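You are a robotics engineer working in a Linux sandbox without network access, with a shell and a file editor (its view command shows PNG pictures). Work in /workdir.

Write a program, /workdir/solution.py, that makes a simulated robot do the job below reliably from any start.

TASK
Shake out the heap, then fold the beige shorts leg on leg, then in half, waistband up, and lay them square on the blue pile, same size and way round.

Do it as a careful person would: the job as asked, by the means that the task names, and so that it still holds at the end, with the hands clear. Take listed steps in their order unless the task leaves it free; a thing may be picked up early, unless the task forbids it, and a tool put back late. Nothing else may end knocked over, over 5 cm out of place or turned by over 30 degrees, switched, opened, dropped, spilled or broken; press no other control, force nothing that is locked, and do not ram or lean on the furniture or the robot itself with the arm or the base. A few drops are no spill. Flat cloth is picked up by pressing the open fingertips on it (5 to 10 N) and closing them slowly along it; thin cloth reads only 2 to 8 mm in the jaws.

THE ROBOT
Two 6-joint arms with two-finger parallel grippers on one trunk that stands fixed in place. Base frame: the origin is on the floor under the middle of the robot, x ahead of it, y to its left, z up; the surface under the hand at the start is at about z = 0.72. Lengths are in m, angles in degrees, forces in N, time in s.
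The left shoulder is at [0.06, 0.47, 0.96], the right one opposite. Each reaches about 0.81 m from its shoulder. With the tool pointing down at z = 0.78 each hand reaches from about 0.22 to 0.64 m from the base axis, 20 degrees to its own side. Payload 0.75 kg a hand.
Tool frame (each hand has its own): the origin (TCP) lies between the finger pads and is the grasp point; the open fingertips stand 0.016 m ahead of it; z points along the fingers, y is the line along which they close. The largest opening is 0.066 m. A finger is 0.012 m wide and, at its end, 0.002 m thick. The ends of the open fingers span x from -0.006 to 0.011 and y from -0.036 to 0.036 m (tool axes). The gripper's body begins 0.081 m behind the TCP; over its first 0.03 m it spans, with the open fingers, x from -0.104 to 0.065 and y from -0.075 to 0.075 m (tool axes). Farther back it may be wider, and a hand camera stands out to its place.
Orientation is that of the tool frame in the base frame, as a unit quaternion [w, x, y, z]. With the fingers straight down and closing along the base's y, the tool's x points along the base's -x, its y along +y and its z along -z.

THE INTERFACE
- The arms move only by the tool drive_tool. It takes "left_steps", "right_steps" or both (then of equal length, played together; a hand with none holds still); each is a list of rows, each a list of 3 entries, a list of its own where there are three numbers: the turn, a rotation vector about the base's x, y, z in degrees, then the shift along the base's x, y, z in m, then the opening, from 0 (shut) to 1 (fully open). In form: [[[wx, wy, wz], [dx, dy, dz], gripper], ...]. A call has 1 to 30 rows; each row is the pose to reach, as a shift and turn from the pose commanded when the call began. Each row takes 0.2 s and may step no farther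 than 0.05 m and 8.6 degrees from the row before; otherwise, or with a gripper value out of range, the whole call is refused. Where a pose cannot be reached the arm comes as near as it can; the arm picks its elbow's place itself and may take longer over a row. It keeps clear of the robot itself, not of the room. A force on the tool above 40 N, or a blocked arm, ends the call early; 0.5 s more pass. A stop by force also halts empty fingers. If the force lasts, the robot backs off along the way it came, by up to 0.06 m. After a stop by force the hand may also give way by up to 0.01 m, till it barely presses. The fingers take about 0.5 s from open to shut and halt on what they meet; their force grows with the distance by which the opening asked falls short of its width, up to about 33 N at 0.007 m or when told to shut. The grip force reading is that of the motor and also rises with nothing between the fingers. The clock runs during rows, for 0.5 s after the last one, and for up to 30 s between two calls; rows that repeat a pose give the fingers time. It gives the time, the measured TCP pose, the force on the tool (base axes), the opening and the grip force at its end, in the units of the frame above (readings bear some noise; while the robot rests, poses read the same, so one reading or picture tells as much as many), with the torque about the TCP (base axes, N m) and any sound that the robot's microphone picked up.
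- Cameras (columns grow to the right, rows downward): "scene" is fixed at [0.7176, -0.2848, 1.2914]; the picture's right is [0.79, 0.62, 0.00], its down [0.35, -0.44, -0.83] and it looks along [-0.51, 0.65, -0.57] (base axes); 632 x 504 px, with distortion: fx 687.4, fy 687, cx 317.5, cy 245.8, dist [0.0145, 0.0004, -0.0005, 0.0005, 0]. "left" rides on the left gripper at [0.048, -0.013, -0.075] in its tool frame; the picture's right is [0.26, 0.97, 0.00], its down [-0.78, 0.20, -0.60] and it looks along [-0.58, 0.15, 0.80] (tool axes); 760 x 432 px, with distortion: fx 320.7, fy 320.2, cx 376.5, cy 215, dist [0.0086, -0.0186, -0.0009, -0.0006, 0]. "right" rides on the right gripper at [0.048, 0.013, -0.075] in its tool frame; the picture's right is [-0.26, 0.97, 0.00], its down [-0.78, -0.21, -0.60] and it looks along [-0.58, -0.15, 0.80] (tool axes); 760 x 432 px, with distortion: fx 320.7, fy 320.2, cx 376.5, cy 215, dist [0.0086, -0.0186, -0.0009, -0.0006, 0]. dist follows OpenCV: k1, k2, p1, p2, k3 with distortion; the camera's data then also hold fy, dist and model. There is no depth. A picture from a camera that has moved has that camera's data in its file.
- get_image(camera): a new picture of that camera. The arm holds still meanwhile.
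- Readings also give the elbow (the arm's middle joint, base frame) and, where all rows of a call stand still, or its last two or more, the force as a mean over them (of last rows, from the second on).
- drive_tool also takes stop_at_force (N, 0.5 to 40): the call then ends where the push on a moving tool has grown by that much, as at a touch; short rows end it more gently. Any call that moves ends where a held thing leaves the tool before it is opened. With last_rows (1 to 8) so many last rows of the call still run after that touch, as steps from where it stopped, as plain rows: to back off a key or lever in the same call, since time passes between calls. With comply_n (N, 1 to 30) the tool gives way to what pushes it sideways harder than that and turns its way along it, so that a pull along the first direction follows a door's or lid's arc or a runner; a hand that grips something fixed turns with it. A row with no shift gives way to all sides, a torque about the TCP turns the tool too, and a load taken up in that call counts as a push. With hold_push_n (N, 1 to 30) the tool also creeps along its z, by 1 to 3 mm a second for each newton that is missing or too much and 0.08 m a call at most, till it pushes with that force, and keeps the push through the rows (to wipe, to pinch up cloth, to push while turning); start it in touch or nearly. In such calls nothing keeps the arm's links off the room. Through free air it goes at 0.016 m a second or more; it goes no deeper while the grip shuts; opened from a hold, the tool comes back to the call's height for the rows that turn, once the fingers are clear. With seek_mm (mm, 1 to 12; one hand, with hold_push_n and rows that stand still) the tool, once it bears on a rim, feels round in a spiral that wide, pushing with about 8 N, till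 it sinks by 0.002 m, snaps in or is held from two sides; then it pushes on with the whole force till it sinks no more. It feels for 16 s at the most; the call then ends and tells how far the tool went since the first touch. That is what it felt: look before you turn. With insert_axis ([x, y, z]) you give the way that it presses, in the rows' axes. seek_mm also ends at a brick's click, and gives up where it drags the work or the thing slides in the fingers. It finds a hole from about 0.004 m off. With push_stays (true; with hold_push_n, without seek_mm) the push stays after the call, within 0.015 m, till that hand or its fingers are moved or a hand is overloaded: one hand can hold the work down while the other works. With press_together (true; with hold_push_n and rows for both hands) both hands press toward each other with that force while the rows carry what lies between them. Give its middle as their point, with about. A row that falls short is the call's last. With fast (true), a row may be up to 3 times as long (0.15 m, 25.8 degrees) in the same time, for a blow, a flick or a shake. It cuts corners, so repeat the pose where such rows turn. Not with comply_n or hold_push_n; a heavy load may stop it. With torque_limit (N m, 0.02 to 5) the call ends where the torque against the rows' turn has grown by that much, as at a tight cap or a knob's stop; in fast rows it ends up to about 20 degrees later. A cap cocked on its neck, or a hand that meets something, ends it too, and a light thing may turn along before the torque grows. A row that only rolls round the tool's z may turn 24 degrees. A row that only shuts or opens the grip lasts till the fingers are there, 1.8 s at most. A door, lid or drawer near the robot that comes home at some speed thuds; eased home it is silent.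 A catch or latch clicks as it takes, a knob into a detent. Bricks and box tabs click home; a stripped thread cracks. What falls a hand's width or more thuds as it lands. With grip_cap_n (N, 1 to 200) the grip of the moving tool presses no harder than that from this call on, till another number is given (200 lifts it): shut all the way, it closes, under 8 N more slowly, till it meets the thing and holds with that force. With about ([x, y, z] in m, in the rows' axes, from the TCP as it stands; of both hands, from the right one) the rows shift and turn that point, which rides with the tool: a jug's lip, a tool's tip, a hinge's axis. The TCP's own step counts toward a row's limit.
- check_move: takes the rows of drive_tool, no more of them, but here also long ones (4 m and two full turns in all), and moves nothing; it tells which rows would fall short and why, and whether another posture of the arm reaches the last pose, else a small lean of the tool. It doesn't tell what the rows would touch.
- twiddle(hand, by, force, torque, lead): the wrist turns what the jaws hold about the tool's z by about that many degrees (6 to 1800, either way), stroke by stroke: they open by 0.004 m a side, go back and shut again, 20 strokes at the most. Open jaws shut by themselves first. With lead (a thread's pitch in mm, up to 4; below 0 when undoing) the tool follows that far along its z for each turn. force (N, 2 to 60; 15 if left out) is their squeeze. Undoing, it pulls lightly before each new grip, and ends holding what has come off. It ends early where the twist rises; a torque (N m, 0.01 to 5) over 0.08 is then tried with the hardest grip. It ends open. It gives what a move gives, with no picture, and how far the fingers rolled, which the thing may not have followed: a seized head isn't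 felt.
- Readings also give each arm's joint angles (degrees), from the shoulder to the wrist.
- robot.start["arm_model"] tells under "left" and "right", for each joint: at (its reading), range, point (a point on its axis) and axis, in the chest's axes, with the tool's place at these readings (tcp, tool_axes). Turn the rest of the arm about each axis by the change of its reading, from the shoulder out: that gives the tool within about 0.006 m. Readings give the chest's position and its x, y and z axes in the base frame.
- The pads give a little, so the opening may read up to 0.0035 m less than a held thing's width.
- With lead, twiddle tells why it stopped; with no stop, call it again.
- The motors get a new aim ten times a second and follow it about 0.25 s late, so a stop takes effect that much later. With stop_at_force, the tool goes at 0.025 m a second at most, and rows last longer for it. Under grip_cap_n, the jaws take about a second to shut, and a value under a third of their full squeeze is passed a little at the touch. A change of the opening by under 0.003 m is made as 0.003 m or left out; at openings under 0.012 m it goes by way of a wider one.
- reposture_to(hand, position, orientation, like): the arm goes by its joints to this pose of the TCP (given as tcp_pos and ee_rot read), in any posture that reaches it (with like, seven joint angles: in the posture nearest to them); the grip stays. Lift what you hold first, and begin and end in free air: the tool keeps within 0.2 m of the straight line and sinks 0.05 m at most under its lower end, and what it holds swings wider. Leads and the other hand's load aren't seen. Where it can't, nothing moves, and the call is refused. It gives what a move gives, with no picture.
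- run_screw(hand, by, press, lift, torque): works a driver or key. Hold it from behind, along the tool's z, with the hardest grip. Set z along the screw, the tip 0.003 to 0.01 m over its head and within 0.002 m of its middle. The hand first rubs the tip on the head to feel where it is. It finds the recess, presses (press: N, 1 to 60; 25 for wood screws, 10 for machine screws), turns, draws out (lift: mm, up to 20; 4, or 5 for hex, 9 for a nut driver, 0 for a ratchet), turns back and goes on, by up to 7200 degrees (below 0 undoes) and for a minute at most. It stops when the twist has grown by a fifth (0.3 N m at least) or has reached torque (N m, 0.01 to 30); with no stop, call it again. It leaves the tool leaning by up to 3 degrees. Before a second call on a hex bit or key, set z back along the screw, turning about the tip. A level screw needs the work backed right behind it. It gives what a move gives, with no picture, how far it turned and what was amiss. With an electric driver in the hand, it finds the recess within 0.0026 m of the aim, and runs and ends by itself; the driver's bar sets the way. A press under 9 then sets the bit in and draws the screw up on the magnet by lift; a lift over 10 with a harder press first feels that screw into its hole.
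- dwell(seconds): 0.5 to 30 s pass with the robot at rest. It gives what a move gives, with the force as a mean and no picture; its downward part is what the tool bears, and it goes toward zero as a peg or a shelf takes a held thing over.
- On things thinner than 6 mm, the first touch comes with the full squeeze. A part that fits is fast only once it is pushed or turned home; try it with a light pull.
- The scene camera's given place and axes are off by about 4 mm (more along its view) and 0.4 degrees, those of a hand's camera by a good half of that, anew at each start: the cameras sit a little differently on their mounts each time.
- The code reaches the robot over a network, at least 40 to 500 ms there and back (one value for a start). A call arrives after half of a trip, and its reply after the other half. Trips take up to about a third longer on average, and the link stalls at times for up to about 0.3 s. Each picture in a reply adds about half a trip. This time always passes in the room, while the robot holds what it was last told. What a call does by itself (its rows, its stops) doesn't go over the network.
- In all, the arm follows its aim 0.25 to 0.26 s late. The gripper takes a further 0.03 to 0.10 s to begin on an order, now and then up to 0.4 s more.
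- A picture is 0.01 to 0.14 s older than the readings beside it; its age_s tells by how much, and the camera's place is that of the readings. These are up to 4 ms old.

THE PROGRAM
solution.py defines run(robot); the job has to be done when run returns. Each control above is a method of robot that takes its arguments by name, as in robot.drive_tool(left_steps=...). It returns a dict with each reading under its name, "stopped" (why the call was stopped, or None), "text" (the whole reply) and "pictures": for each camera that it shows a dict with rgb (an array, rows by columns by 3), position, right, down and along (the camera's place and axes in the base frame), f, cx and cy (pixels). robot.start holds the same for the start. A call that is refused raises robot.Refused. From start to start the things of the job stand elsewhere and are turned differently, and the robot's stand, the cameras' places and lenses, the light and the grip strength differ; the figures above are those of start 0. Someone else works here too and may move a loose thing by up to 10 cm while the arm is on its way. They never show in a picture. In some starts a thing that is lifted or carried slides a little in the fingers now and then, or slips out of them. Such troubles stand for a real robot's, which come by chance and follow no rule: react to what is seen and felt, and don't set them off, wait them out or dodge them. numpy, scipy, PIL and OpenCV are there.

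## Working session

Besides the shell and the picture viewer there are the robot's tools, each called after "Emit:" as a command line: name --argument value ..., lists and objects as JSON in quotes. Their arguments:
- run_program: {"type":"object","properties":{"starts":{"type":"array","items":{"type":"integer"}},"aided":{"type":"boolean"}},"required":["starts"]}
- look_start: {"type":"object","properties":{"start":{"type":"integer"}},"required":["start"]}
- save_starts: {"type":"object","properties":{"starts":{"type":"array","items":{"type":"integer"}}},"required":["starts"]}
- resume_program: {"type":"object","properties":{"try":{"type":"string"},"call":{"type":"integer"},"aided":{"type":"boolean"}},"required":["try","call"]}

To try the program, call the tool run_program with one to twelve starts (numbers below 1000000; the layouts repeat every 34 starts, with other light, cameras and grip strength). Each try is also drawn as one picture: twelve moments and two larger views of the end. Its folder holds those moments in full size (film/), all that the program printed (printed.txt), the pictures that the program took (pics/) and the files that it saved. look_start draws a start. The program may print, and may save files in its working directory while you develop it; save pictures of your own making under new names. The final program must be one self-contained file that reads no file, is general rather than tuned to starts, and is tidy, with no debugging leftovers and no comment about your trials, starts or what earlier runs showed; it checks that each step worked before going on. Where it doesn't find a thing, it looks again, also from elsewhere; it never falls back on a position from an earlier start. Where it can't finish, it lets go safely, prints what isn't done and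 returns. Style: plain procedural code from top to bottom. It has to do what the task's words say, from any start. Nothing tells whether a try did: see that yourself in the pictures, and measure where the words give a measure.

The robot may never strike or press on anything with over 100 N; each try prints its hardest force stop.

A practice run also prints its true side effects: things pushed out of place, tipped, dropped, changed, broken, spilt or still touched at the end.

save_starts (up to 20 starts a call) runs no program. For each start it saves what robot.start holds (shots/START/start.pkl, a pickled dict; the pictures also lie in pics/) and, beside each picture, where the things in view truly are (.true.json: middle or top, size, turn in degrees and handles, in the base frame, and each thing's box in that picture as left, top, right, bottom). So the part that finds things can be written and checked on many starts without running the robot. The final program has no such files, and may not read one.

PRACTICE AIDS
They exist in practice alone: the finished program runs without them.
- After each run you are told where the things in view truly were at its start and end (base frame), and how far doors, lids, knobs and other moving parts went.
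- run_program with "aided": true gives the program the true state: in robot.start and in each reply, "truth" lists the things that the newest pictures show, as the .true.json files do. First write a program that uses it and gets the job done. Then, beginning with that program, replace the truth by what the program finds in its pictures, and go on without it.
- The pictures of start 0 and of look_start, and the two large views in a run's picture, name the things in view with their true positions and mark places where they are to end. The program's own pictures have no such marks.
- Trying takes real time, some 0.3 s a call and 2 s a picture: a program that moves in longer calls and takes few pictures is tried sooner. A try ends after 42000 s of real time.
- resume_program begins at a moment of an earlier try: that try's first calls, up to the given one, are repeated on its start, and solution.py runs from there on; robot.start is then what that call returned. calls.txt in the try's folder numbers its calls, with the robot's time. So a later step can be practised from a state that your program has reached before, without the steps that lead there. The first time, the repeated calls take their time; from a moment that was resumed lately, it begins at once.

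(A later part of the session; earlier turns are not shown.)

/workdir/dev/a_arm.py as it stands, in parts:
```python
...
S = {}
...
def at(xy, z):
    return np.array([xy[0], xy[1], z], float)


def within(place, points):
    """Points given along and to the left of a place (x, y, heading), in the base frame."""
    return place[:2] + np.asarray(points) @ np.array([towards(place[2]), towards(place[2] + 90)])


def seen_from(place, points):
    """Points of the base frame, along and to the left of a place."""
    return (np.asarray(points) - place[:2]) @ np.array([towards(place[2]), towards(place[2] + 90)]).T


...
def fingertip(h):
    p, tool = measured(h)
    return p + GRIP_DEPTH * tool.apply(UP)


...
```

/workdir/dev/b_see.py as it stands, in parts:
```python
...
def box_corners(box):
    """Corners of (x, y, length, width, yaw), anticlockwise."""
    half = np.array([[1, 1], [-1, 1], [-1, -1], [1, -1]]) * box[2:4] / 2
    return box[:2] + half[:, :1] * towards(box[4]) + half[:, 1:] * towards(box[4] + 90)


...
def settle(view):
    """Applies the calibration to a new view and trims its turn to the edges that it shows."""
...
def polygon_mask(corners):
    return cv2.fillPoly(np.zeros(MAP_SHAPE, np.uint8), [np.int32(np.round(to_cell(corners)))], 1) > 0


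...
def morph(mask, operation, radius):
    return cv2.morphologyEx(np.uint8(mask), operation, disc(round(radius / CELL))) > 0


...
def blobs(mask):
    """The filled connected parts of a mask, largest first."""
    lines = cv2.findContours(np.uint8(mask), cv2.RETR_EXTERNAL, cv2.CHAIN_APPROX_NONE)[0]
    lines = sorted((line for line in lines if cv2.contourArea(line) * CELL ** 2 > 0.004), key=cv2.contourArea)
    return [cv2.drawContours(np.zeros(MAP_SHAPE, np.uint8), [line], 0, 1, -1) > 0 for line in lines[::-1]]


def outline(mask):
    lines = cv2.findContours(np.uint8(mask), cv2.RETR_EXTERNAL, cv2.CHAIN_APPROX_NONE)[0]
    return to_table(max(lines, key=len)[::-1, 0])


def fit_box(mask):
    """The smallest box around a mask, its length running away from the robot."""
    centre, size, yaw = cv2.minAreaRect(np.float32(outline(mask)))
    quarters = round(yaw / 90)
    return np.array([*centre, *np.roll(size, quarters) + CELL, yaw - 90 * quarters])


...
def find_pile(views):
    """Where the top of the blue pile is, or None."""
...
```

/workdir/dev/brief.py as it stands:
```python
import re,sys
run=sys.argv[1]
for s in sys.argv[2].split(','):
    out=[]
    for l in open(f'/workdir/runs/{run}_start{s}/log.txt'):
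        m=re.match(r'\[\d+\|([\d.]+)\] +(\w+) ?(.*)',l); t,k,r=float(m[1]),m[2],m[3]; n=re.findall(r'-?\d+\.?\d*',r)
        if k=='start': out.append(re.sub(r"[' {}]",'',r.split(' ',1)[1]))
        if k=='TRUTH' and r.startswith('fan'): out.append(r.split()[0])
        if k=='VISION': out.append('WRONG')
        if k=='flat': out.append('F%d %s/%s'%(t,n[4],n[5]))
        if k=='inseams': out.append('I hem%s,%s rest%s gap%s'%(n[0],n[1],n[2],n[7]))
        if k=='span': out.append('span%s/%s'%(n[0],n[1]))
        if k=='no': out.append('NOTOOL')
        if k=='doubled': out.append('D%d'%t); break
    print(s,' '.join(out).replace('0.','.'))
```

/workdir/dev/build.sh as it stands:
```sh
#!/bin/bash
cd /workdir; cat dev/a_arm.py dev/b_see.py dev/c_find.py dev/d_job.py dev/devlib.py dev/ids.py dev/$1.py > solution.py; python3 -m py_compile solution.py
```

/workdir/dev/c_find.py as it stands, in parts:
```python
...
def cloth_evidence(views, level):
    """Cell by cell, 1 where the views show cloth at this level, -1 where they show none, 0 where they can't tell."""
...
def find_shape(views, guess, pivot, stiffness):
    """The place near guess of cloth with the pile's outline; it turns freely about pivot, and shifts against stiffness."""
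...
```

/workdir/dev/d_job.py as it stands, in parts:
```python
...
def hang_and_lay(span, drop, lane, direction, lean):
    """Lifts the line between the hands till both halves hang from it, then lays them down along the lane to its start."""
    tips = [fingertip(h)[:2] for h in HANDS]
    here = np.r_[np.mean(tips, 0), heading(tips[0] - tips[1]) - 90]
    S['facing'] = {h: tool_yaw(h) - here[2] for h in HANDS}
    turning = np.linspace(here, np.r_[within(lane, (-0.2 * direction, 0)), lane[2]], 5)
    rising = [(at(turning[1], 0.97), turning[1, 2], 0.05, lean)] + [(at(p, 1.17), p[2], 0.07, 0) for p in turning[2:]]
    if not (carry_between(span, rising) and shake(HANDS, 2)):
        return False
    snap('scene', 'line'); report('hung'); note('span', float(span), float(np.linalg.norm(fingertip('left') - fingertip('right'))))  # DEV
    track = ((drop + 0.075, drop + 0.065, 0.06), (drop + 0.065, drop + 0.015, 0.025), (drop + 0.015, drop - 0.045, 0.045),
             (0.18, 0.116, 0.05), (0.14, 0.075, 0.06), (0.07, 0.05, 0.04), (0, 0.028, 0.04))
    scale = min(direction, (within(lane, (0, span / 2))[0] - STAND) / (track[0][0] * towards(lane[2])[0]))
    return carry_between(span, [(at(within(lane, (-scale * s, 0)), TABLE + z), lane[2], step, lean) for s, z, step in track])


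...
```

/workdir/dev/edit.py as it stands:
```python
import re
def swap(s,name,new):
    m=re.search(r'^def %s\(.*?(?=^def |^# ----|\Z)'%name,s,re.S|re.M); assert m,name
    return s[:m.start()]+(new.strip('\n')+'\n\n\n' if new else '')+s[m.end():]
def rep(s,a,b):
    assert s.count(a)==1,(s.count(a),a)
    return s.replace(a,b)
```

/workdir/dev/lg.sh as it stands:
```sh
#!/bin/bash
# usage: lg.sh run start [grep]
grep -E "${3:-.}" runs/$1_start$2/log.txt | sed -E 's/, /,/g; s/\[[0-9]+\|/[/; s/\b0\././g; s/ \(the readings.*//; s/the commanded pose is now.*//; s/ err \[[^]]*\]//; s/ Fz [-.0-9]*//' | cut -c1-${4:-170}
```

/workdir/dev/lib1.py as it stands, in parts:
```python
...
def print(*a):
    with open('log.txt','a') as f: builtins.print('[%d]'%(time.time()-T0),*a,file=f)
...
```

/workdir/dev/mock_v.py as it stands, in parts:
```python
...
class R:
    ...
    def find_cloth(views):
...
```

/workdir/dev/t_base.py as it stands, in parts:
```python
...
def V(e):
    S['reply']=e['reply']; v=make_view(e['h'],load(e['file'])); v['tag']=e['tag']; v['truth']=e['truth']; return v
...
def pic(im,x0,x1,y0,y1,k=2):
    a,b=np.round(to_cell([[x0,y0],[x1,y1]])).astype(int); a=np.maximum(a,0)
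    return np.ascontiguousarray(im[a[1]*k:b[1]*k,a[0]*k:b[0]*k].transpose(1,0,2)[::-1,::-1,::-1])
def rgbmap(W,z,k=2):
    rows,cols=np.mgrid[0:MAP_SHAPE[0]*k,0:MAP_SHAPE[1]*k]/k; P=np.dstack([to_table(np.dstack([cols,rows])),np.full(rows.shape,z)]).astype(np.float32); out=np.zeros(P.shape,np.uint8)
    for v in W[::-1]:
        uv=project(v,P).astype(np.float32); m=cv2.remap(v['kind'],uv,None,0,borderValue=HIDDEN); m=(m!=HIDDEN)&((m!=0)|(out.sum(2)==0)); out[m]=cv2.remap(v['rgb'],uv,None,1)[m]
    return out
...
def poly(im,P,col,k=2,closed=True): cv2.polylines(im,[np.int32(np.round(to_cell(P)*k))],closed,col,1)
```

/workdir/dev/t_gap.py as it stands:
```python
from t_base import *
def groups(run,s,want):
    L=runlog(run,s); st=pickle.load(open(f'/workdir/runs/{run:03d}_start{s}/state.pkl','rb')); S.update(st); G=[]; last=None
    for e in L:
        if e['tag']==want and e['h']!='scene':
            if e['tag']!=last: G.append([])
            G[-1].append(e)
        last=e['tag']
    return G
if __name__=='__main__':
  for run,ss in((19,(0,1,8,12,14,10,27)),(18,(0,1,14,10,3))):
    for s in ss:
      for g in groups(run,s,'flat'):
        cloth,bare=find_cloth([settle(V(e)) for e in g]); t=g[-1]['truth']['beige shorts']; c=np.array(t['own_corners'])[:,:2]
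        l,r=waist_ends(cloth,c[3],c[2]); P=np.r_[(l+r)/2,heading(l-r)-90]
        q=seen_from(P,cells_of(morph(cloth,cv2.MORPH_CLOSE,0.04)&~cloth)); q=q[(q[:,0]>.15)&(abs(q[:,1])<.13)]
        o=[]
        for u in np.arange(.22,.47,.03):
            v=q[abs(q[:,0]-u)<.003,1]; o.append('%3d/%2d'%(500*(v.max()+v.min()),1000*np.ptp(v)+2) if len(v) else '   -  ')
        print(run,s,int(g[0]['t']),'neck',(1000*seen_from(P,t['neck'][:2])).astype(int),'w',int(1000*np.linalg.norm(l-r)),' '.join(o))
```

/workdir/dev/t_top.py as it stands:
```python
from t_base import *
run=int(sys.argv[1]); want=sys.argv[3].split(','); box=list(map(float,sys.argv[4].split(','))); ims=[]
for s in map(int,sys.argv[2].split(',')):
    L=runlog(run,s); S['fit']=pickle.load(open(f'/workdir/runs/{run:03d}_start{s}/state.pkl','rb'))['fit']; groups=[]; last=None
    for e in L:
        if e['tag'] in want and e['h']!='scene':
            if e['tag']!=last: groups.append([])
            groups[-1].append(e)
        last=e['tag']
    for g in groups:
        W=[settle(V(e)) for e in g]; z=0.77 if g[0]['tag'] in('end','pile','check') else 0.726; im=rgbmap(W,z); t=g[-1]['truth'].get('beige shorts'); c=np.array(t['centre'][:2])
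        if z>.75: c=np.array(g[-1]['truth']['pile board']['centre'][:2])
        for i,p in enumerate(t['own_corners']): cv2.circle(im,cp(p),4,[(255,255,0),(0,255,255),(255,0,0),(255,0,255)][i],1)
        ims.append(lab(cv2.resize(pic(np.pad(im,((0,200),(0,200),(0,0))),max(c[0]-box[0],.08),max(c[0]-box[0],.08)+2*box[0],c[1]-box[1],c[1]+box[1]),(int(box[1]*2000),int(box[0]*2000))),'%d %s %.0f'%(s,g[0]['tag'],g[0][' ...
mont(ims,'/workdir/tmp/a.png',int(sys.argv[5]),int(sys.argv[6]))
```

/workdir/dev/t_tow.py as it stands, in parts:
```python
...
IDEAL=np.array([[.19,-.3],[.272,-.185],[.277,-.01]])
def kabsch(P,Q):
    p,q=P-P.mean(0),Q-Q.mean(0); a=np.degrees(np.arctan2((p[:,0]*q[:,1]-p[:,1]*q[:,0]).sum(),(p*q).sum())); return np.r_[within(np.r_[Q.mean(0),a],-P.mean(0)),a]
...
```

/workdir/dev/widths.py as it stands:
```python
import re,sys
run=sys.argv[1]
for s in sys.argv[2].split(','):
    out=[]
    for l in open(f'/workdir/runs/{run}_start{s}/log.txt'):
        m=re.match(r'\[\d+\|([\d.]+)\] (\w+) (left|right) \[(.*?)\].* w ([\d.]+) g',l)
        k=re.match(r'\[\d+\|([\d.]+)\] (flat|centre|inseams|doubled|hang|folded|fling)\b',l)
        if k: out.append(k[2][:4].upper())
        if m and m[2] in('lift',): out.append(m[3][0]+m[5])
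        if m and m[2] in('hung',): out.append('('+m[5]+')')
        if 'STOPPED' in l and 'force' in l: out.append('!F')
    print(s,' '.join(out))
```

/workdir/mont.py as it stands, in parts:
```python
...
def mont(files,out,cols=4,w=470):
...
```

```bash
cd /workdir; python3 - <<'E'
import sys; sys.path.insert(0,'dev')
from edit import *
s=open('dev/d_job.py').read()
s=rep(s,"""lane[2]], 5)[1:]
    rising = [(at(p, z), p[2], step, 0) for p, z, step in zip(turning, (0.97, 1.17, 1.17, 1.17), (0.05, 0.07, 0.07, 0.07))]
""","""lane[2]], 5)
    rising = [(at(turning[1], 0.97), turning[1, 2], 0.05, lean)] + [(at(p, 1.17), p[2], 0.07, 0) for p in turning[2:]]
""")
open('dev/d_job.py','w').write(s)
E
dev/build.sh e19; (timeout 500 python3 dev/mock.py 5 > tmp/m1.txt 2>&1 &) ; timeout 500 python3 dev/mock.py 17 > tmp/m2.txt 2>&1; sleep 5; cat tmp/m1.txt tmp/m2.txt | grep -E "gap|unreach|clutter|time"; for s in 0 1 8 10 27; do echo == $s; dev/lg.sh 022 $s "towed|stacked|] folded|] pile" 200; done
```

```text
5 time 224 end
17 time 227 end
== 0
[140.4] pile [.412,.542,.279,.309,14.407] {'name': 'folded blue shorts','centre': [.417,.541,.752],'size': [.317,.278,.016],'yaw': -74.0,'tilt': 0,'foot_top_z': [.744,.76]}
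[189.7] folded [.475,.192,-46.0] grip [-.112,.108]
[196.6] towed .001 aim [.515,.508,-45.131] hand [.514,.499,.803] seen [.507,.347,-50.131] grip [-.112,.103]
[198.3] towed .012 aim [.448,.572,-28.76] hand [.45,.563,.805] seen [.506,.42,-27.76] grip [-.117,.1]
[199.8] towed .009 aim [.385,.603,-13.029] hand [.389,.596,.808] seen [.483,.472,-12.029] grip [-.117,.103]
[201.1] towed .007 aim [.332,.615,-.297] hand [.337,.608,.811] seen [.451,.503,-1.297] grip [-.116,.102]
[202.4] towed .01 aim [.289,.612,8.322] hand [.295,.606,.813] seen [.43,.519,7.322] grip [-.123,.103]
[203.4] towed .011 aim [.262,.607,13.214] hand [.268,.601,.815] seen [.406,.527,14.214] grip [-.116,.105]
[212.1] stacked [-.01,-.029,-2.193] .031
[226.4] towed .029 aim [.257,.606,12.218] hand [.256,.605,.807] seen [.405,.529,15.218] grip [-.124,.114]
[235.2] stacked [-.017,-.025,-3.189] .031
== 1
[138.7] pile [.409,.531,.278,.31,-1.534] {'name': 'folded blue shorts','centre': [.401,.532,.752],'size': [.317,.278,.016],'yaw': -90.0,'tilt': 0,'foot_top_z': [.744,.76]}
[168.8] folded [.477,.148,-23.0] grip [-.094,.13]
[175.5] towed .0 aim [.436,.463,-23.784] hand [.437,.457,.799] seen [.444,.3,-33.784] grip [-.092,.127]
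[177.2] towed .0 aim [.431,.545,-29.352] hand [.432,.537,.799] seen [.436,.375,-34.352] grip [-.095,.131]
[178.7] towed .004 aim [.414,.602,-26.878] hand [.418,.593,.798] seen [.437,.433,-29.878] grip [-.097,.13]
[180.0] towed .008 aim [.37,.637,-16.7] hand [.375,.628,.8] seen [.428,.485,-16.7] grip [-.092,.122]
[181.4] towed .007 aim [.336,.651,-6.995] hand [.341,.643,.801] seen [.413,.507,-7.995] grip [-.09,.125]
[182.5] towed .009 aim [.317,.658,-2.691] hand [.322,.651,.803] seen [.407,.519,-3.691] grip [-.093,.127]
[191.2] stacked [-.009,-.011,-2.157] .016
[209.7] stacked [-.013,-.011,.843] .015
== 8
[140.8] pile [.39,.531,.278,.309,3.4] {'name': 'folded blue shorts','centre': [.391,.533,.752],'size': [.317,.278,.016],'yaw': -85.0,'tilt': 0,'foot_top_z': [.744,.76]}
[171.6] folded [.487,.151,-30.0] grip [-.124,.101]
[178.3] towed .0 aim [.46,.478,-43.282] hand [.455,.47,.796] seen [.464,.315,-46.282] grip [-.118,.101]
[180.0] towed .002 aim [.438,.555,-38.321] hand [.435,.546,.797] seen [.476,.396,-35.321] grip [-.12,.099]
[181.9] towed .0 aim [.378,.596,-21.367] hand [.377,.59,.799] seen [.457,.458,-19.367] grip [-.119,.097]
[183.2] towed .0 aim [.323,.61,-7.787] hand [.324,.603,.802] seen [.431,.488,-7.787] grip [-.121,.1]
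[184.4] towed .002 aim [.282,.622,-1.136] hand [.284,.614,.803] seen [.405,.509,-2.136] grip [-.126,.101]
[185.7] towed .008 aim [.255,.622,2.514] hand [.255,.615,.803] seen [.385,.517,2.514] grip [-.126,.103]
[194.5] stacked [-.005,-.014,4.114] .024
[209.0] towed .012 aim [.258,.624,4.996] hand [.256,.622,.805] seen [.383,.52,3.996] grip [-.12,.111]
[217.9] stacked [-.01,-.011,3.596] .02
== 10
[144.0] pile [.412,.468,.278,.31,.0] {'name': 'folded blue shorts','centre': [.421,.46,.752],'size': [.317,.278,.016],'yaw': -89.0,'tilt': 0,'foot_top_z': [.744,.76]}
[176.1] folded [.49,.111,-24.0] grip [-.118,.109]
[183.0] towed .0 aim [.46,.421,-39.59] hand [.463,.415,.796] seen [.466,.262,-46.59] grip [-.114,.103]
[184.7] towed .005 aim [.452,.494,-39.939] hand [.456,.485,.796] seen [.474,.33,-41.939] grip [-.117,.103]
[186.3] towed .007 aim [.4,.537,-26.417] hand [.406,.529,.797] seen [.463,.385,-26.417] grip [-.115,.104]
[187.7] towed .005 aim [.354,.559,-14.146] hand [.361,.55,.801] seen [.441,.416,-17.146] grip [-.116,.105]
[189.2] towed .011 aim [.313,.569,-6.589] hand [.319,.562,.802] seen [.419,.436,-8.589] grip [-.118,.109]
[190.6] towed .017 aim [.284,.573,-1.836] hand [.292,.568,.802] seen [.404,.451,-2.836] grip [-.118,.111]
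[199.7] stacked [-.016,-.021,-.836] .023
[214.4] towed .025 aim [.28,.561,-1.196] hand [.28,.559,.806] seen [.4,.453,-.196] grip [-.12,.105]
[223.6] stacked [-.024,-.017,-.196] .025
== 27
[140.6] pile [.383,.535,.278,.31,-1.562] {'name': 'folded blue shorts','centre': [.385,.529,.752],'size': [.317,.278,.016],'yaw': -91.0,'tilt': 0,'foot_top_z': [.744,.76]}
[170.1] folded [.462,.14,-33.0] grip [-.122,.114]
[176.8] towed .0 aim [.435,.476,-39.021] hand [.433,.47,.798] seen [.433,.312,-47.021] grip [-.115,.108]
[178.5] towed .001 aim [.427,.559,-40.968] hand [.426,.55,.798] seen [.44,.392,-41.968] grip [-.116,.109]
[180.1] towed .005 aim [.375,.606,-27.303] hand [.377,.598,.799] seen [.432,.446,-27.303] grip [-.118,.11]
[181.3] towed .004 aim [.326,.633,-15.675] hand [.33,.626,.798] seen [.409,.483,-17.675] grip [-.119,.112]
[182.7] towed .011 aim [.283,.646,-7.788] hand [.287,.638,.801] seen [.389,.502,-9.788] grip [-.124,.117]
[184.0] towed .017 aim [.252,.651,-3.35] hand [.257,.646,.804] seen [.373,.518,-4.35] grip [-.125,.118]
[192.5] stacked [-.016,-.021,-2.788] .028
[206.6] towed .026 aim [.26,.635,-4.02] hand [.26,.632,.804] seen [.368,.518,-4.02] grip [-.115,.106]
[207.7] towed .023 aim [.256,.636,-3.713] hand [.256,.632,.805] seen [.367,.518,-3.713] grip [-.117,.106]
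[216.0] stacked [-.022,-.015,-2.151] .028
```

```bash
cd /workdir/dev; cat t_base.py; cat t_shape.py; cat t_tow.py; python3 t_tow.py 22 0,1,8,10,27,21 2>&1 | cut -c1-220 | grep -E "folded|end" | head -40
```

```text
import sys,time;sys.path.insert(0,'/workdir/dev')
from u import *
import os
for f in ('a_arm','b_see','c_find'):
    if os.path.exists(f'/workdir/dev/{f}.py'): exec(compile(open(f'/workdir/dev/{f}.py').read(),f'/workdir/dev/{f}.py','exec'))
def note(*a): pass
np.set_printoptions(precision=2,suppress=True,linewidth=220,legacy='1.25')
def V(e):
    S['reply']=e['reply']; v=make_view(e['h'],load(e['file'])); v['tag']=e['tag']; v['truth']=e['truth']; return v
def setup(run,s,fresh=False):
    L=runlog(run,s); f=f'/workdir/tmp/fit_{run}_{s}.pkl'
    if os.path.exists(f) and not fresh: S['fit']=pickle.load(open(f,'rb')); return L
    W=[V(e) for e in L if e['tag'] in('start','survey')]; t=time.time()
    S['fit']={'table':guess_table(W),'scene':np.zeros(6),'left':np.zeros(12),'right':np.zeros(12)}; t0=S['fit']['table'].copy()
    calibrate(W,(0.15,0.08,0.04)); S['fit']['board']=b0=guess_board(W,fit_box(find_pile(W))); calibrate(W,(0.04,0.02))
    b=[e for e in L if e['tag']=='survey'][-1]['truth'].get('pile board'); B=S['fit']['board']
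    if b: print(s,'%.1fs'%(time.time()-t),'table',S['fit']['table'].round(3),'init',((t0-S['fit']['table'])[:4]*1000).round(),'board0',((b0[:2]-b['centre'][:2])*1000).round(),'err',((B[:2]-b['centre'][:2])*1000).round(),(B[2:4]*1000).round(),round((B[4]-b['yaw']+45)%90-45,1))
    pickle.dump(S['fit'],open(f,'wb')); return L
def pic(im,x0,x1,y0,y1,k=2):
    a,b=np.round(to_cell([[x0,y0],[x1,y1]])).astype(int); a=np.maximum(a,0)
    return np.ascontiguousarray(im[a[1]*k:b[1]*k,a[0]*k:b[0]*k].transpose(1,0,2)[::-1,::-1,::-1])
def rgbmap(W,z,k=2):
    rows,cols=np.mgrid[0:MAP_SHAPE[0]*k,0:MAP_SHAPE[1]*k]/k; P=np.dstack([to_table(np.dstack([cols,rows])),np.full(rows.shape,z)]).astype(np.float32); out=np.zeros(P.shape,np.uint8)
    for v in W[::-1]:
        uv=project(v,P).astype(np.float32); m=cv2.remap(v['kind'],uv,None,0,borderValue=HIDDEN); m=(m!=HIDDEN)&((m!=0)|(out.sum(2)==0)); out[m]=cv2.remap(v['rgb'],uv,None,1)[m]
    return out
def cp(p,k=2): return tuple(np.round(to_cell(p)*k).astype(int).tolist())
def poly(im,P,col,k=2,closed=True): cv2.polylines(im,[np.int32(np.round(to_cell(P)*k))],closed,col,1)
from t_tow import *
from t_gap import groups
run=int(sys.argv[1]); ims=[]; rng=np.random.default_rng(0)
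for s in map(int,sys.argv[2].split(',')):
    pile=find_pile([settle(V(e)) for e in groups(run,s,'pile')[-1]]); S['pile']=fit_box(pile); S['goal']=S['pile'][[0,1,4]]; S['shape']=seen_from(S['goal'],outline(pile)); A=seen_from(S['goal'],box_corners(S['pile'])[1]); out=[]
    for g in groups(run,s,'folded')+[[e] for e in groups(run,s,'carry')[0]]+groups(run,s,'end')[:1]:
        W=[settle(V(e)) for e in g]; t=g[-1]['truth']['beige shorts']; c=np.array(t['own_corners'])[:,:2]; k=kabsch(IDEAL+A,np.array([(c[0]+c[1])/2,(c[2]+c[3])/2,t['neck'][:2]])); tg=g[0]['tag']
        if tg=='end': guess=S['goal']; p=find_shape(W,guess,guess[:2],.3)
        else: h=fingertip('left')[:2]; a=k[2]-10; guess=np.r_[within(np.r_[h,a],-A-[.033,-.02]),a]; p=find_shape(W,guess,h,1 if tg=='folded' else 8)
        out.append('%s %s'%(tg[0],((p-k)*[1000,1000,1]).round().astype(int).tolist())+(' g%s'%((seen_from(p,h)-A)*1000).round() if tg=='folded' else ''))
        if tg!='carry':
            im=rgbmap(W,.772 if tg=='end' else .732); poly(im,within(p,S['shape']),(255,0,0)); poly(im,within(k,S['shape']),(255,255,0)); im=np.pad(im,((0,200),(0,200),(0,0))); ims.append(lab(cv2.resize(pic(im,p[0]-.24,p[0]+.24,p[1]-.24,p[1]+.24),(480,480)),str(s)))
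    print(s,' '.join(out).replace(', ',','))
mont(ims,'/workdir/tmp/a.png',4,400)
from t_base import *
IDEAL=np.array([[.19,-.3],[.272,-.185],[.277,-.01]])
def kabsch(P,Q):
    p,q=P-P.mean(0),Q-Q.mean(0); a=np.degrees(np.arctan2((p[:,0]*q[:,1]-p[:,1]*q[:,0]).sum(),(p*q).sum())); return np.r_[within(np.r_[Q.mean(0),a],-P.mean(0)),a]
if __name__=='__main__':
 run=int(sys.argv[1])
 for s in map(int,sys.argv[2].split(',')):
    L=runlog(run,s); S.update(pickle.load(open(f'/workdir/runs/{run:03d}_start{s}/state.pkl','rb'))); A=np.r_[box_corners(S['pile'])[1],S['pile'][4]]; print('start',s,(A*[1000,1000,1]).round())
    for e in L:
        if e['tag'] in('folded','carry','final'):
            t=e['truth']['beige shorts']; c=np.array(t['own_corners'])[:,:2]; q=seen_from(A,[(c[0]+c[1])/2,(c[2]+c[3])/2,t['neck'][:2]]); S['reply']=e['reply']; h=seen_from(A,fingertip('left')[:2]); k=kabsch(IDEAL,q)
            print(' ',e['tag'],int(e['t']),'H,W,N',(q*1000).astype(int).tolist(),'pose',(k*[1000,1000,1]).astype(int),'hand',(h*1000).astype(int),'in cloth',(seen_from(k,h)*1000).astype(int),'d',(np.linalg.norm(q-h,axis=1)*1000).astype(int), (seen_from(A,np.array(t['corners'])[:,:2])*1000).astype(int).tolist() if e['tag']=='final' else '')
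  folded 189 H,W,N [[33, -597], [170, -642], [286, -561]] pose [ 204 -306  -64] hand [ 151 -358] in cloth [ 23 -70] d [266 284 244] 
  folded 168 H,W,N [[204, -689], [327, -577], [369, -432]] pose [ 105 -343  -15] hand [ 176 -380] in cloth [ 78 -17] d [310 247 199] 
  folded 171 H,W,N [[187, -659], [307, -633], [410, -478]] pose [ 194 -314  -34] hand [ 165 -386] in cloth [ 17 -75] d [273 284 262] 
  folded 176 H,W,N [[202, -637], [332, -590], [388, -424]] pose [ 150 -299  -24] hand [ 153 -363] in cloth [ 28 -57] d [277 288 242] 
  folded 170 H,W,N [[214, -664], [334, -645], [403, -505]] pose [ 200 -332  -33] hand [ 183 -386] in cloth [ 15 -54] d [280 299 249] 
```

```bash
cd /workdir/dev; cat > t_size.py <<'E'
from t_tow import *
from t_gap import groups
run=int(sys.argv[1]); ims=[]
for s in map(int,sys.argv[2].split(',')):
    G=groups(run,s,'pile')
    if not G or not groups(run,s,'folded'): continue
    pile=find_pile([settle(V(e)) for e in G[-1]]); S['pile']=fit_box(pile); S['goal']=S['pile'][[0,1,4]]; S['shape']=seen_from(S['goal'],outline(pile)); A=seen_from(S['goal'],box_corners(S['pile'])[1]); out=[]
    for g in groups(run,s,'folded')+groups(run,s,'end'):
        W=[settle(V(e)) for e in g]; t=g[-1]['truth']['beige shorts']; c=np.array(t['own_corners'])[:,:2]; k=kabsch(IDEAL+A,np.array([(c[0]+c[1])/2,(c[2]+c[3])/2,t['neck'][:2]])); tg=g[0]['tag']
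        if tg=='end':
            guess=S['goal']; p=find_shape(W,guess,guess[:2],.3); m=blobs(morph(cloth_evidence(W,.772)>0,cv2.MORPH_OPEN,.004))[0]; q=seen_from(S['goal'],outline(m)); b=g[-1]['truth'].get('folded blue shorts'); B=np.r_[b['centre'][:2],b['yaw']+90]; Q=seen_from(B,np.array(t['corners'])[:,:2])
            out.append('E out n,r,f,l %s true %s'%((np.r_[-q.min(0),q.max(0)]*1000-[139,155]*2).round().astype(int).tolist(),(np.r_[-Q.min(0),Q.max(0)]*1000-[139,158]*2).round().astype(int).tolist()))
        else:
            h=fingertip('left')[:2]; a=k[2]-10; guess=np.r_[within(np.r_[h,a],-A-[.033,-.02]),a]; p=find_shape(W,guess,h,1); m=find_cloth(W)[0]; C=np.array(t['corners'])[:,:2]
            out.append('F %s true %s fill %.2f %.2f'%((np.ptp(seen_from(p,outline(m)),axis=0)*1000).round(),(np.linalg.norm(C-np.roll(C,1,0),axis=1)*1000).round(),m[polygon_mask(within(p,S['shape']))].mean(),polygon_mask(within(p,S['shape']))[m].mean()))
        im=rgbmap(W,.772 if tg=='end' else .732); poly(im,within(p,S['shape']),(255,0,0)); poly(im,outline(m),(255,255,0)); poly(im,np.array(t['corners'])[:,:2],(0,255,255)); im=np.pad(im,((0,200),(0,200),(0,0))); ims.append(lab(cv2.resize(pic(im,p[0]-.24,p[0]+.24,p[1]-.24,p[1]+.24),(480,480)),str(s)))
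    print(s,' | '.join(out).replace(', ',','))
mont(ims,'/workdir/tmp/a.png',int(sys.argv[3]),int(sys.argv[4]))
E
python3 t_size.py 22 0,1,8,10,27 6 300
```

```text
0 F [303. 307.] true [272. 261. 217. 260.] fill 0.95 0.92 | E out n,r,f,l [-591,179,596,259] true [26,18,-14,-38] | E out n,r,f,l [-586,183,596,259] true [36,14,-23,-32]
1 F [285. 337.] true [272. 188. 337. 218.] fill 0.93 0.94 | E out n,r,f,l [-480,146,497,388] true [19,38,-28,-21] | E out n,r,f,l [-486,169,497,388] true [24,38,-33,-20]
8 F [330. 335.] true [250. 287. 206. 267.] fill 0.93 0.91 | E out n,r,f,l [-521,166,539,350] true [24,-7,2,-19] | E out n,r,f,l [-523,162,539,350] true [23,-20,-1,-13]
10 F [324. 310.] true [260. 274. 184. 263.] fill 0.93 0.93 | E out n,r,f,l [-639,13,487,435] true [10,2,-11,-37] | E out n,r,f,l [-639,17,487,435] true [13,-3,-26,-26]
27 F [322. 304.] true [264. 259. 209. 267.] fill 0.95 0.92 | E out n,r,f,l [-468,-13,496,385] true [17,-5,-14,-34] | E out n,r,f,l [-476,-11,503,386] true [10,-8,-26,-26]
```

View /workdir/tmp/a.png

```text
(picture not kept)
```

```bash
cd /workdir/dev; sed -i "s/m=find_cloth(W)\[0\]; C=/m=find_cloth(W)[0]; ln=outline(m); ln=ln[np.linalg.norm(ln-h,axis=1)>.13]; C=/; s/np.ptp(seen_from(p,outline(m)),axis=0)/np.ptp(seen_from(p,ln),axis=0)/; s/m=blobs(morph(cloth_evidence(W,.772)>0,cv2.MORPH_OPEN,.004))\[0\]/m=blobs(morph((cloth_evidence(W,.772)>0)\&box_mask(S['pile'],.05),cv2.MORPH_OPEN,.004))[0]/" t_size.py; python3 t_size.py 22 0,1,8,10,27,21 6 300; python3 brief.py 022 0 1 2>&1 | cut -c1-250 | tail -30; cat e18.py | head -5
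```

```text
0 F [303. 307.] true [272. 261. 217. 260.] fill 0.95 0.92 | E out n,r,f,l [24,6,-9,-28] true [26,18,-14,-38] | E out n,r,f,l [35,3,-10,-24] true [36,14,-23,-32]
1 F [285. 337.] true [272. 188. 337. 218.] fill 0.93 0.94 | E out n,r,f,l [21,-7,-14,-4] true [19,38,-28,-21] | E out n,r,f,l [23,-7,-18,-5] true [24,38,-33,-20]
8 F [300. 294.] true [250. 287. 206. 267.] fill 0.93 0.91 | E out n,r,f,l [28,-8,-9,-10] true [24,-7,2,-19] | E out n,r,f,l [28,-8,-9,-5] true [23,-20,-1,-13]
10 F [298. 310.] true [260. 274. 184. 263.] fill 0.93 0.93 | E out n,r,f,l [25,-5,-9,-23] true [10,2,-11,-37] | E out n,r,f,l [31,-9,-15,-13] true [13,-3,-26,-26]
27 F [296. 304.] true [264. 259. 209. 267.] fill 0.95 0.92 | E out n,r,f,l [30,-7,-8,-24] true [17,-5,-14,-34] | E out n,r,f,l [36,-8,-9,-19] true [10,-8,-26,-26]
0 SLANT:.012 fan3 F71 .36/.936 F96 .367/.965 I hem.692,.16 rest.12 gap.028 span.423/.406 D144
STARTS=[0,1,6,8,12,14,10,21,3,5,17,27]
def variant(v): return dict(SLANT=(0.012,0.024,0.0)[v%3])
def dev_corners(): return TR['beige shorts']['own_corners']+[TR['beige shorts']['neck']] if 'beige shorts' in TR else np.zeros((4,3))
def dev_hang(): pass
```

```bash
cd /workdir/dev; grep -n "BEND" a_arm_022.py c_find_022.py d_job_022.py | cut -c1-200; python3 t_tow.py 22 0,1,8,10,27 | grep final | cut -c1-90; python3 t_len.py 22 2>&1 | head -20; cat t_len.py
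```

```text
a_arm_022.py:30:RISE, LEG, BEND, SLANT, HEAVIEST = 0.278, 0.2, 0.004, 0.012, np.array([-0.028, 0])
c_find_022.py:108:    end, offset = ([(LEG, 0.07), (LEG, 0.25)], BEND - LEG) if by_hem else ([(-RISE, 0.18), (-RISE, 0.04)], S['pile'][2] + BEND)
  final 212 H,W,N [[177, -305], [271, -201], [257, -53]] pose [-10 -21   0] hand [ 129 -28
  final 235 H,W,N [[167, -302], [262, -197], [251, -48]] pose [-17 -15   0] hand [ 125 -27
  final 191 H,W,N [[158, -337], [238, -181], [231, -27]] pose [-48 -36   4] hand [ 166 -27
  final 209 H,W,N [[158, -337], [232, -176], [226, -25]] pose [-54 -38   5] hand [ 156 -27
  final 194 H,W,N [[197, -286], [274, -193], [257, -9]] pose [-14 -15   4] hand [ 149 -283
  final 217 H,W,N [[185, -286], [270, -190], [250, -5]] pose [-20 -10   3] hand [ 146 -272
  final 199 H,W,N [[177, -310], [267, -206], [253, -29]] pose [-18 -24   1] hand [ 138 -28
  final 223 H,W,N [[172, -305], [257, -194], [238, -20]] pose [-34 -26   3] hand [ 125 -28
  final 192 H,W,N [[173, -300], [266, -213], [256, -50]] pose [ -9 -16  -1] hand [ 155 -28
  final 216 H,W,N [[170, -296], [257, -203], [245, -41]] pose [-23 -17   0] hand [ 151 -28
22 0 .360/.460(N+26) .367/.470(N+25)
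22 1 .366/.466(N+9) .387/.448(N+1)
22 10 .354/.468(N+43) .372/.466(N+25)
22 12 .348/.456(N+6) .385/.474(N+3)
22 14 .370/.456(N+23) .377/.460(N+28)
22 17 .340/.462(N+16) .347/.464(N+5) .357/.466(N+4)
22 21 .390/.416(N+76) .406/.410(N+100)
22 27 .355/.464(N+55) .378/.464(N+27)
22 3 .352/.452(N+13) .376/.458(N-3)
22 5 .362/.454(N+19) .377/.450(N+0)
22 6 .362/.474(N+25) .369/.454(N+20)
22 8 .360/.456(N+8) .380/.470(N+2)
from t_base import *
from t_gap import groups
import re
for run in map(int,sys.argv[1].split(',')):
  for d in sorted(glob.glob(f'/workdir/runs/{run:03d}_start*')):
    s=int(d.split('start')[1]); out=[]
    for g,l in zip(groups(run,s,'flat'),re.findall(r'\] flat (.*)',open(d+'/log.txt').read())):
        n=np.array(list(map(float,re.findall(r'-?\d+\.?\d*',l)))); left,right=n[:2],n[2:4]; cloth,_=find_cloth([settle(V(e)) for e in g]); down=towards(heading(left-right)-90)
        waist=edge_point(cloth,(left+right)/2,-down); hem=edge_point(cloth,waist+.478*down,down,.07); t=g[-1]['truth']['beige shorts']
        out.append('%.3f/%.3f(N%+d)'%(n[4],(hem-waist)@down,(t['neck'][:2]-waist)@down*1000))
    print(run,s,' '.join(out).replace('0.','.'))
```

```bash
cd /workdir/runs; grep -h STOPPED */log.txt | sed -E 's/^\[[^]]*\] //; s/[-0-9.]+/#/g; s/\[[#, ]*\]//g' | cut -c1-130 | sort | uniq -c | sort -rn | head -12; grep -iE "STOPPED.*(slip|left the|leav|lost)" */log.txt | cut -c1-150 | tail -30; ls 022_start0; cat 022_start0/calls.txt | head -5
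```

```text
    113 STOPPED None [('right', 'row # (row #: joint # at its end (# is at the shoulder); short by # m and # degrees)')]
     30 STOPPED None row # (row #: joint # at its end (# is at the shoulder); short by # m and # degrees) 
     28 STOPPED None row # (row #: the arm can't take that pose from this posture; short by # m and # degrees) 
     24 STOPPED stopped in row # (left hand): the force on the tool passed its limit at # N (the readings are from after the stop); the co
     24 STOPPED None [('right', 'row # (row #: joint #, # at its end (# is at the shoulder); short by # m and # degrees)')]
     23 STOPPED None row # (row #: the arm would meet the other arm; short by # m and # degrees) 
     17 STOPPED stopped in row # (right hand): the force on the tool passed its limit at # N (the readings are from after the stop); the c
     12 STOPPED None row # (row #: the arm would meet the robot's body; short by # m and # degrees) 
     12 STOPPED None [('right', "row # (row #: the arm can't take that pose from this posture; short by # m and # degrees)")]
     10 STOPPED None [('right hand out of reach, approached as far as the arm can', 'row # (row #: joint # at its end (# is at the shoulde
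      8 STOPPED stopped in row # (left hand): the held thing left the tool; the commanded pose is now the measured one  
      8 STOPPED None [('left ', 'row # (row #: joint # at its end (# is at the shoulder); short by # m and # degrees)')]
007_start1/log.txt:[240] STOPPED stopped in row 10 (right hand): the held thing left the tool; the commanded pose is now the measured one []
007_start10/log.txt:[1059] STOPPED stopped in row 13 (right hand): the held thing left the tool; the commanded pose is now the measured one []
007_start26/log.txt:[1045] STOPPED stopped in row 5 (right hand): the held thing left the tool; the commanded pose is now the measured one []
007_start4/log.txt:[367] STOPPED stopped in row 4 (left hand): the held thing left the tool; the commanded pose is now the measured one []
009_start0/log.txt:[2134|88.6] STOPPED stopped in row 1 (left hand): the held thing left the tool; the commanded pose is now the measured one []
009_start12/log.txt:[2136|83.0] STOPPED stopped in row 1 (left hand): the held thing left the tool; the commanded pose is now the measured one []
009_start17/log.txt:[1251|43.9] STOPPED stopped in row 1 (right hand): the held thing left the tool; the commanded pose is now the measured one []
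009_start8/log.txt:[2626|117.5] STOPPED stopped in row 1 (left hand): the held thing left the tool; the commanded pose is now the measured one []
016_start0/log.txt:[91|23.4] STOPPED stopped in row 1 (left hand): the held thing left the tool; the commanded pose is now the measured one []
016_start8/log.txt:[123|23.5] STOPPED stopped in row 2 (left hand): the held thing left the tool; the commanded pose is now the measured one []
018_start21/log.txt:[2193|100.6] STOPPED stopped in row 19 (right hand): the held thing left the tool; the commanded pose is now the measured one  [4,
019_start10/log.txt:[1999|83.3] STOPPED stopped in row 5 (right hand): the held thing left the tool; the commanded pose is now the measured one  [1, 3
019_start27/log.txt:[1323|52.5] STOPPED stopped in row 5 (right hand): the held thing left the tool; the commanded pose is now the measured one  [5, 6
020_start27/log.txt:[902|50.9] STOPPED stopped in row 1 (right hand): the held thing left the tool; the commanded pose is now the measured one  [5, 6]
020_start3/log.txt:[981|53.0] STOPPED stopped in row 3 (right hand): the held thing left the tool; the commanded pose is now the measured one  [5, 6]
020_start5/log.txt:[1755|82.0] STOPPED stopped in row 3 (right hand): the held thing left the tool; the commanded pose is now the measured one  [5, 6]
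021_start1/log.txt:[2398|152.0] STOPPED stopped in row 3 (left hand): the held thing left the tool; the commanded pose is now the measured one  [5, 6]
021_start10/log.txt:[2439|155.7] STOPPED stopped in row 4 (left hand): the held thing left the tool; the commanded pose is now the measured one  [5, 6
021_start14/log.txt:[2579|157.7] STOPPED stopped in row 4 (left hand): the held thing left the tool; the commanded pose is now the measured one  [5, 6
021_start14/log.txt:[2872|171.9] STOPPED stopped in row 5 (left hand): the held thing left the tool; the commanded pose is now the measured one  [5, 6
021_start27/log.txt:[2432|151.2] STOPPED stopped in row 3 (left hand): the held thing left the tool; the commanded pose is now the measured one  [5, 6
021_start8/log.txt:[192|27.1] STOPPED stopped in row 5 (left hand): the held thing left the tool; the commanded pose is now the measured one  [5, 6]
022_start0/log.txt:[2096|154.0] STOPPED stopped in row 3 (left hand): the held thing left the tool; the commanded pose is now the measured one  [5, 6]
022_start6/log.txt:[2155|163.5] STOPPED stopped in row 5 (left hand): the held thing left the tool; the commanded pose is now the measured one  [5, 6]
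calls.txt
film
film.png
log.pkl
log.txt
pics
printed.txt
solution.py
state.pkl
1 1.9 s drive_tool
2 2.0 s get_image
3 2.1 s get_image
4 3.5 s drive_tool
5 3.6 s get_image
```

```bash
cd /workdir/dev; python3 t_top.py 22 0,1,8,10,27,21,14,6,12,3 doubled 0.24,0.3 5 380 2>&1 | tail -3; for s in 0 1 8 10 27 21 14 6 12 3; do echo -n "$s "; ./lg.sh 022 $s "] doubled" 250 | head -1 | sed 's/.*true//'; done; python3 widths.py 022 0 1 8 10 27 2>&1 | cut -c1-200
```

```text
0 1 8 10 27 21 14 6 12 3 0 l4.9 r4.0 FLIN FLAT l2.7 r5.0 FLIN FLAT CENT r6.1 INSE l3.8 (3.8) (6.5) !F DOUB l8.1 r4.1 r4.9 (7.9) (4.7) FOLD l9.4grep: runs/022_start0/log.txt: No such file or directory
grep: runs/022_start1/log.txt: No such file or directory
grep: runs/022_start8/log.txt: No such file or directory
grep: runs/022_start10/log.txt: No such file or directory
grep: runs/022_start27/log.txt: No such file or directory
grep: runs/022_start21/log.txt: No such file or directory
grep: runs/022_start14/log.txt: No such file or directory
grep: runs/022_start6/log.txt: No such file or directory
grep: runs/022_start12/log.txt: No such file or directory
grep: runs/022_start3/log.txt: No such file or directory
```

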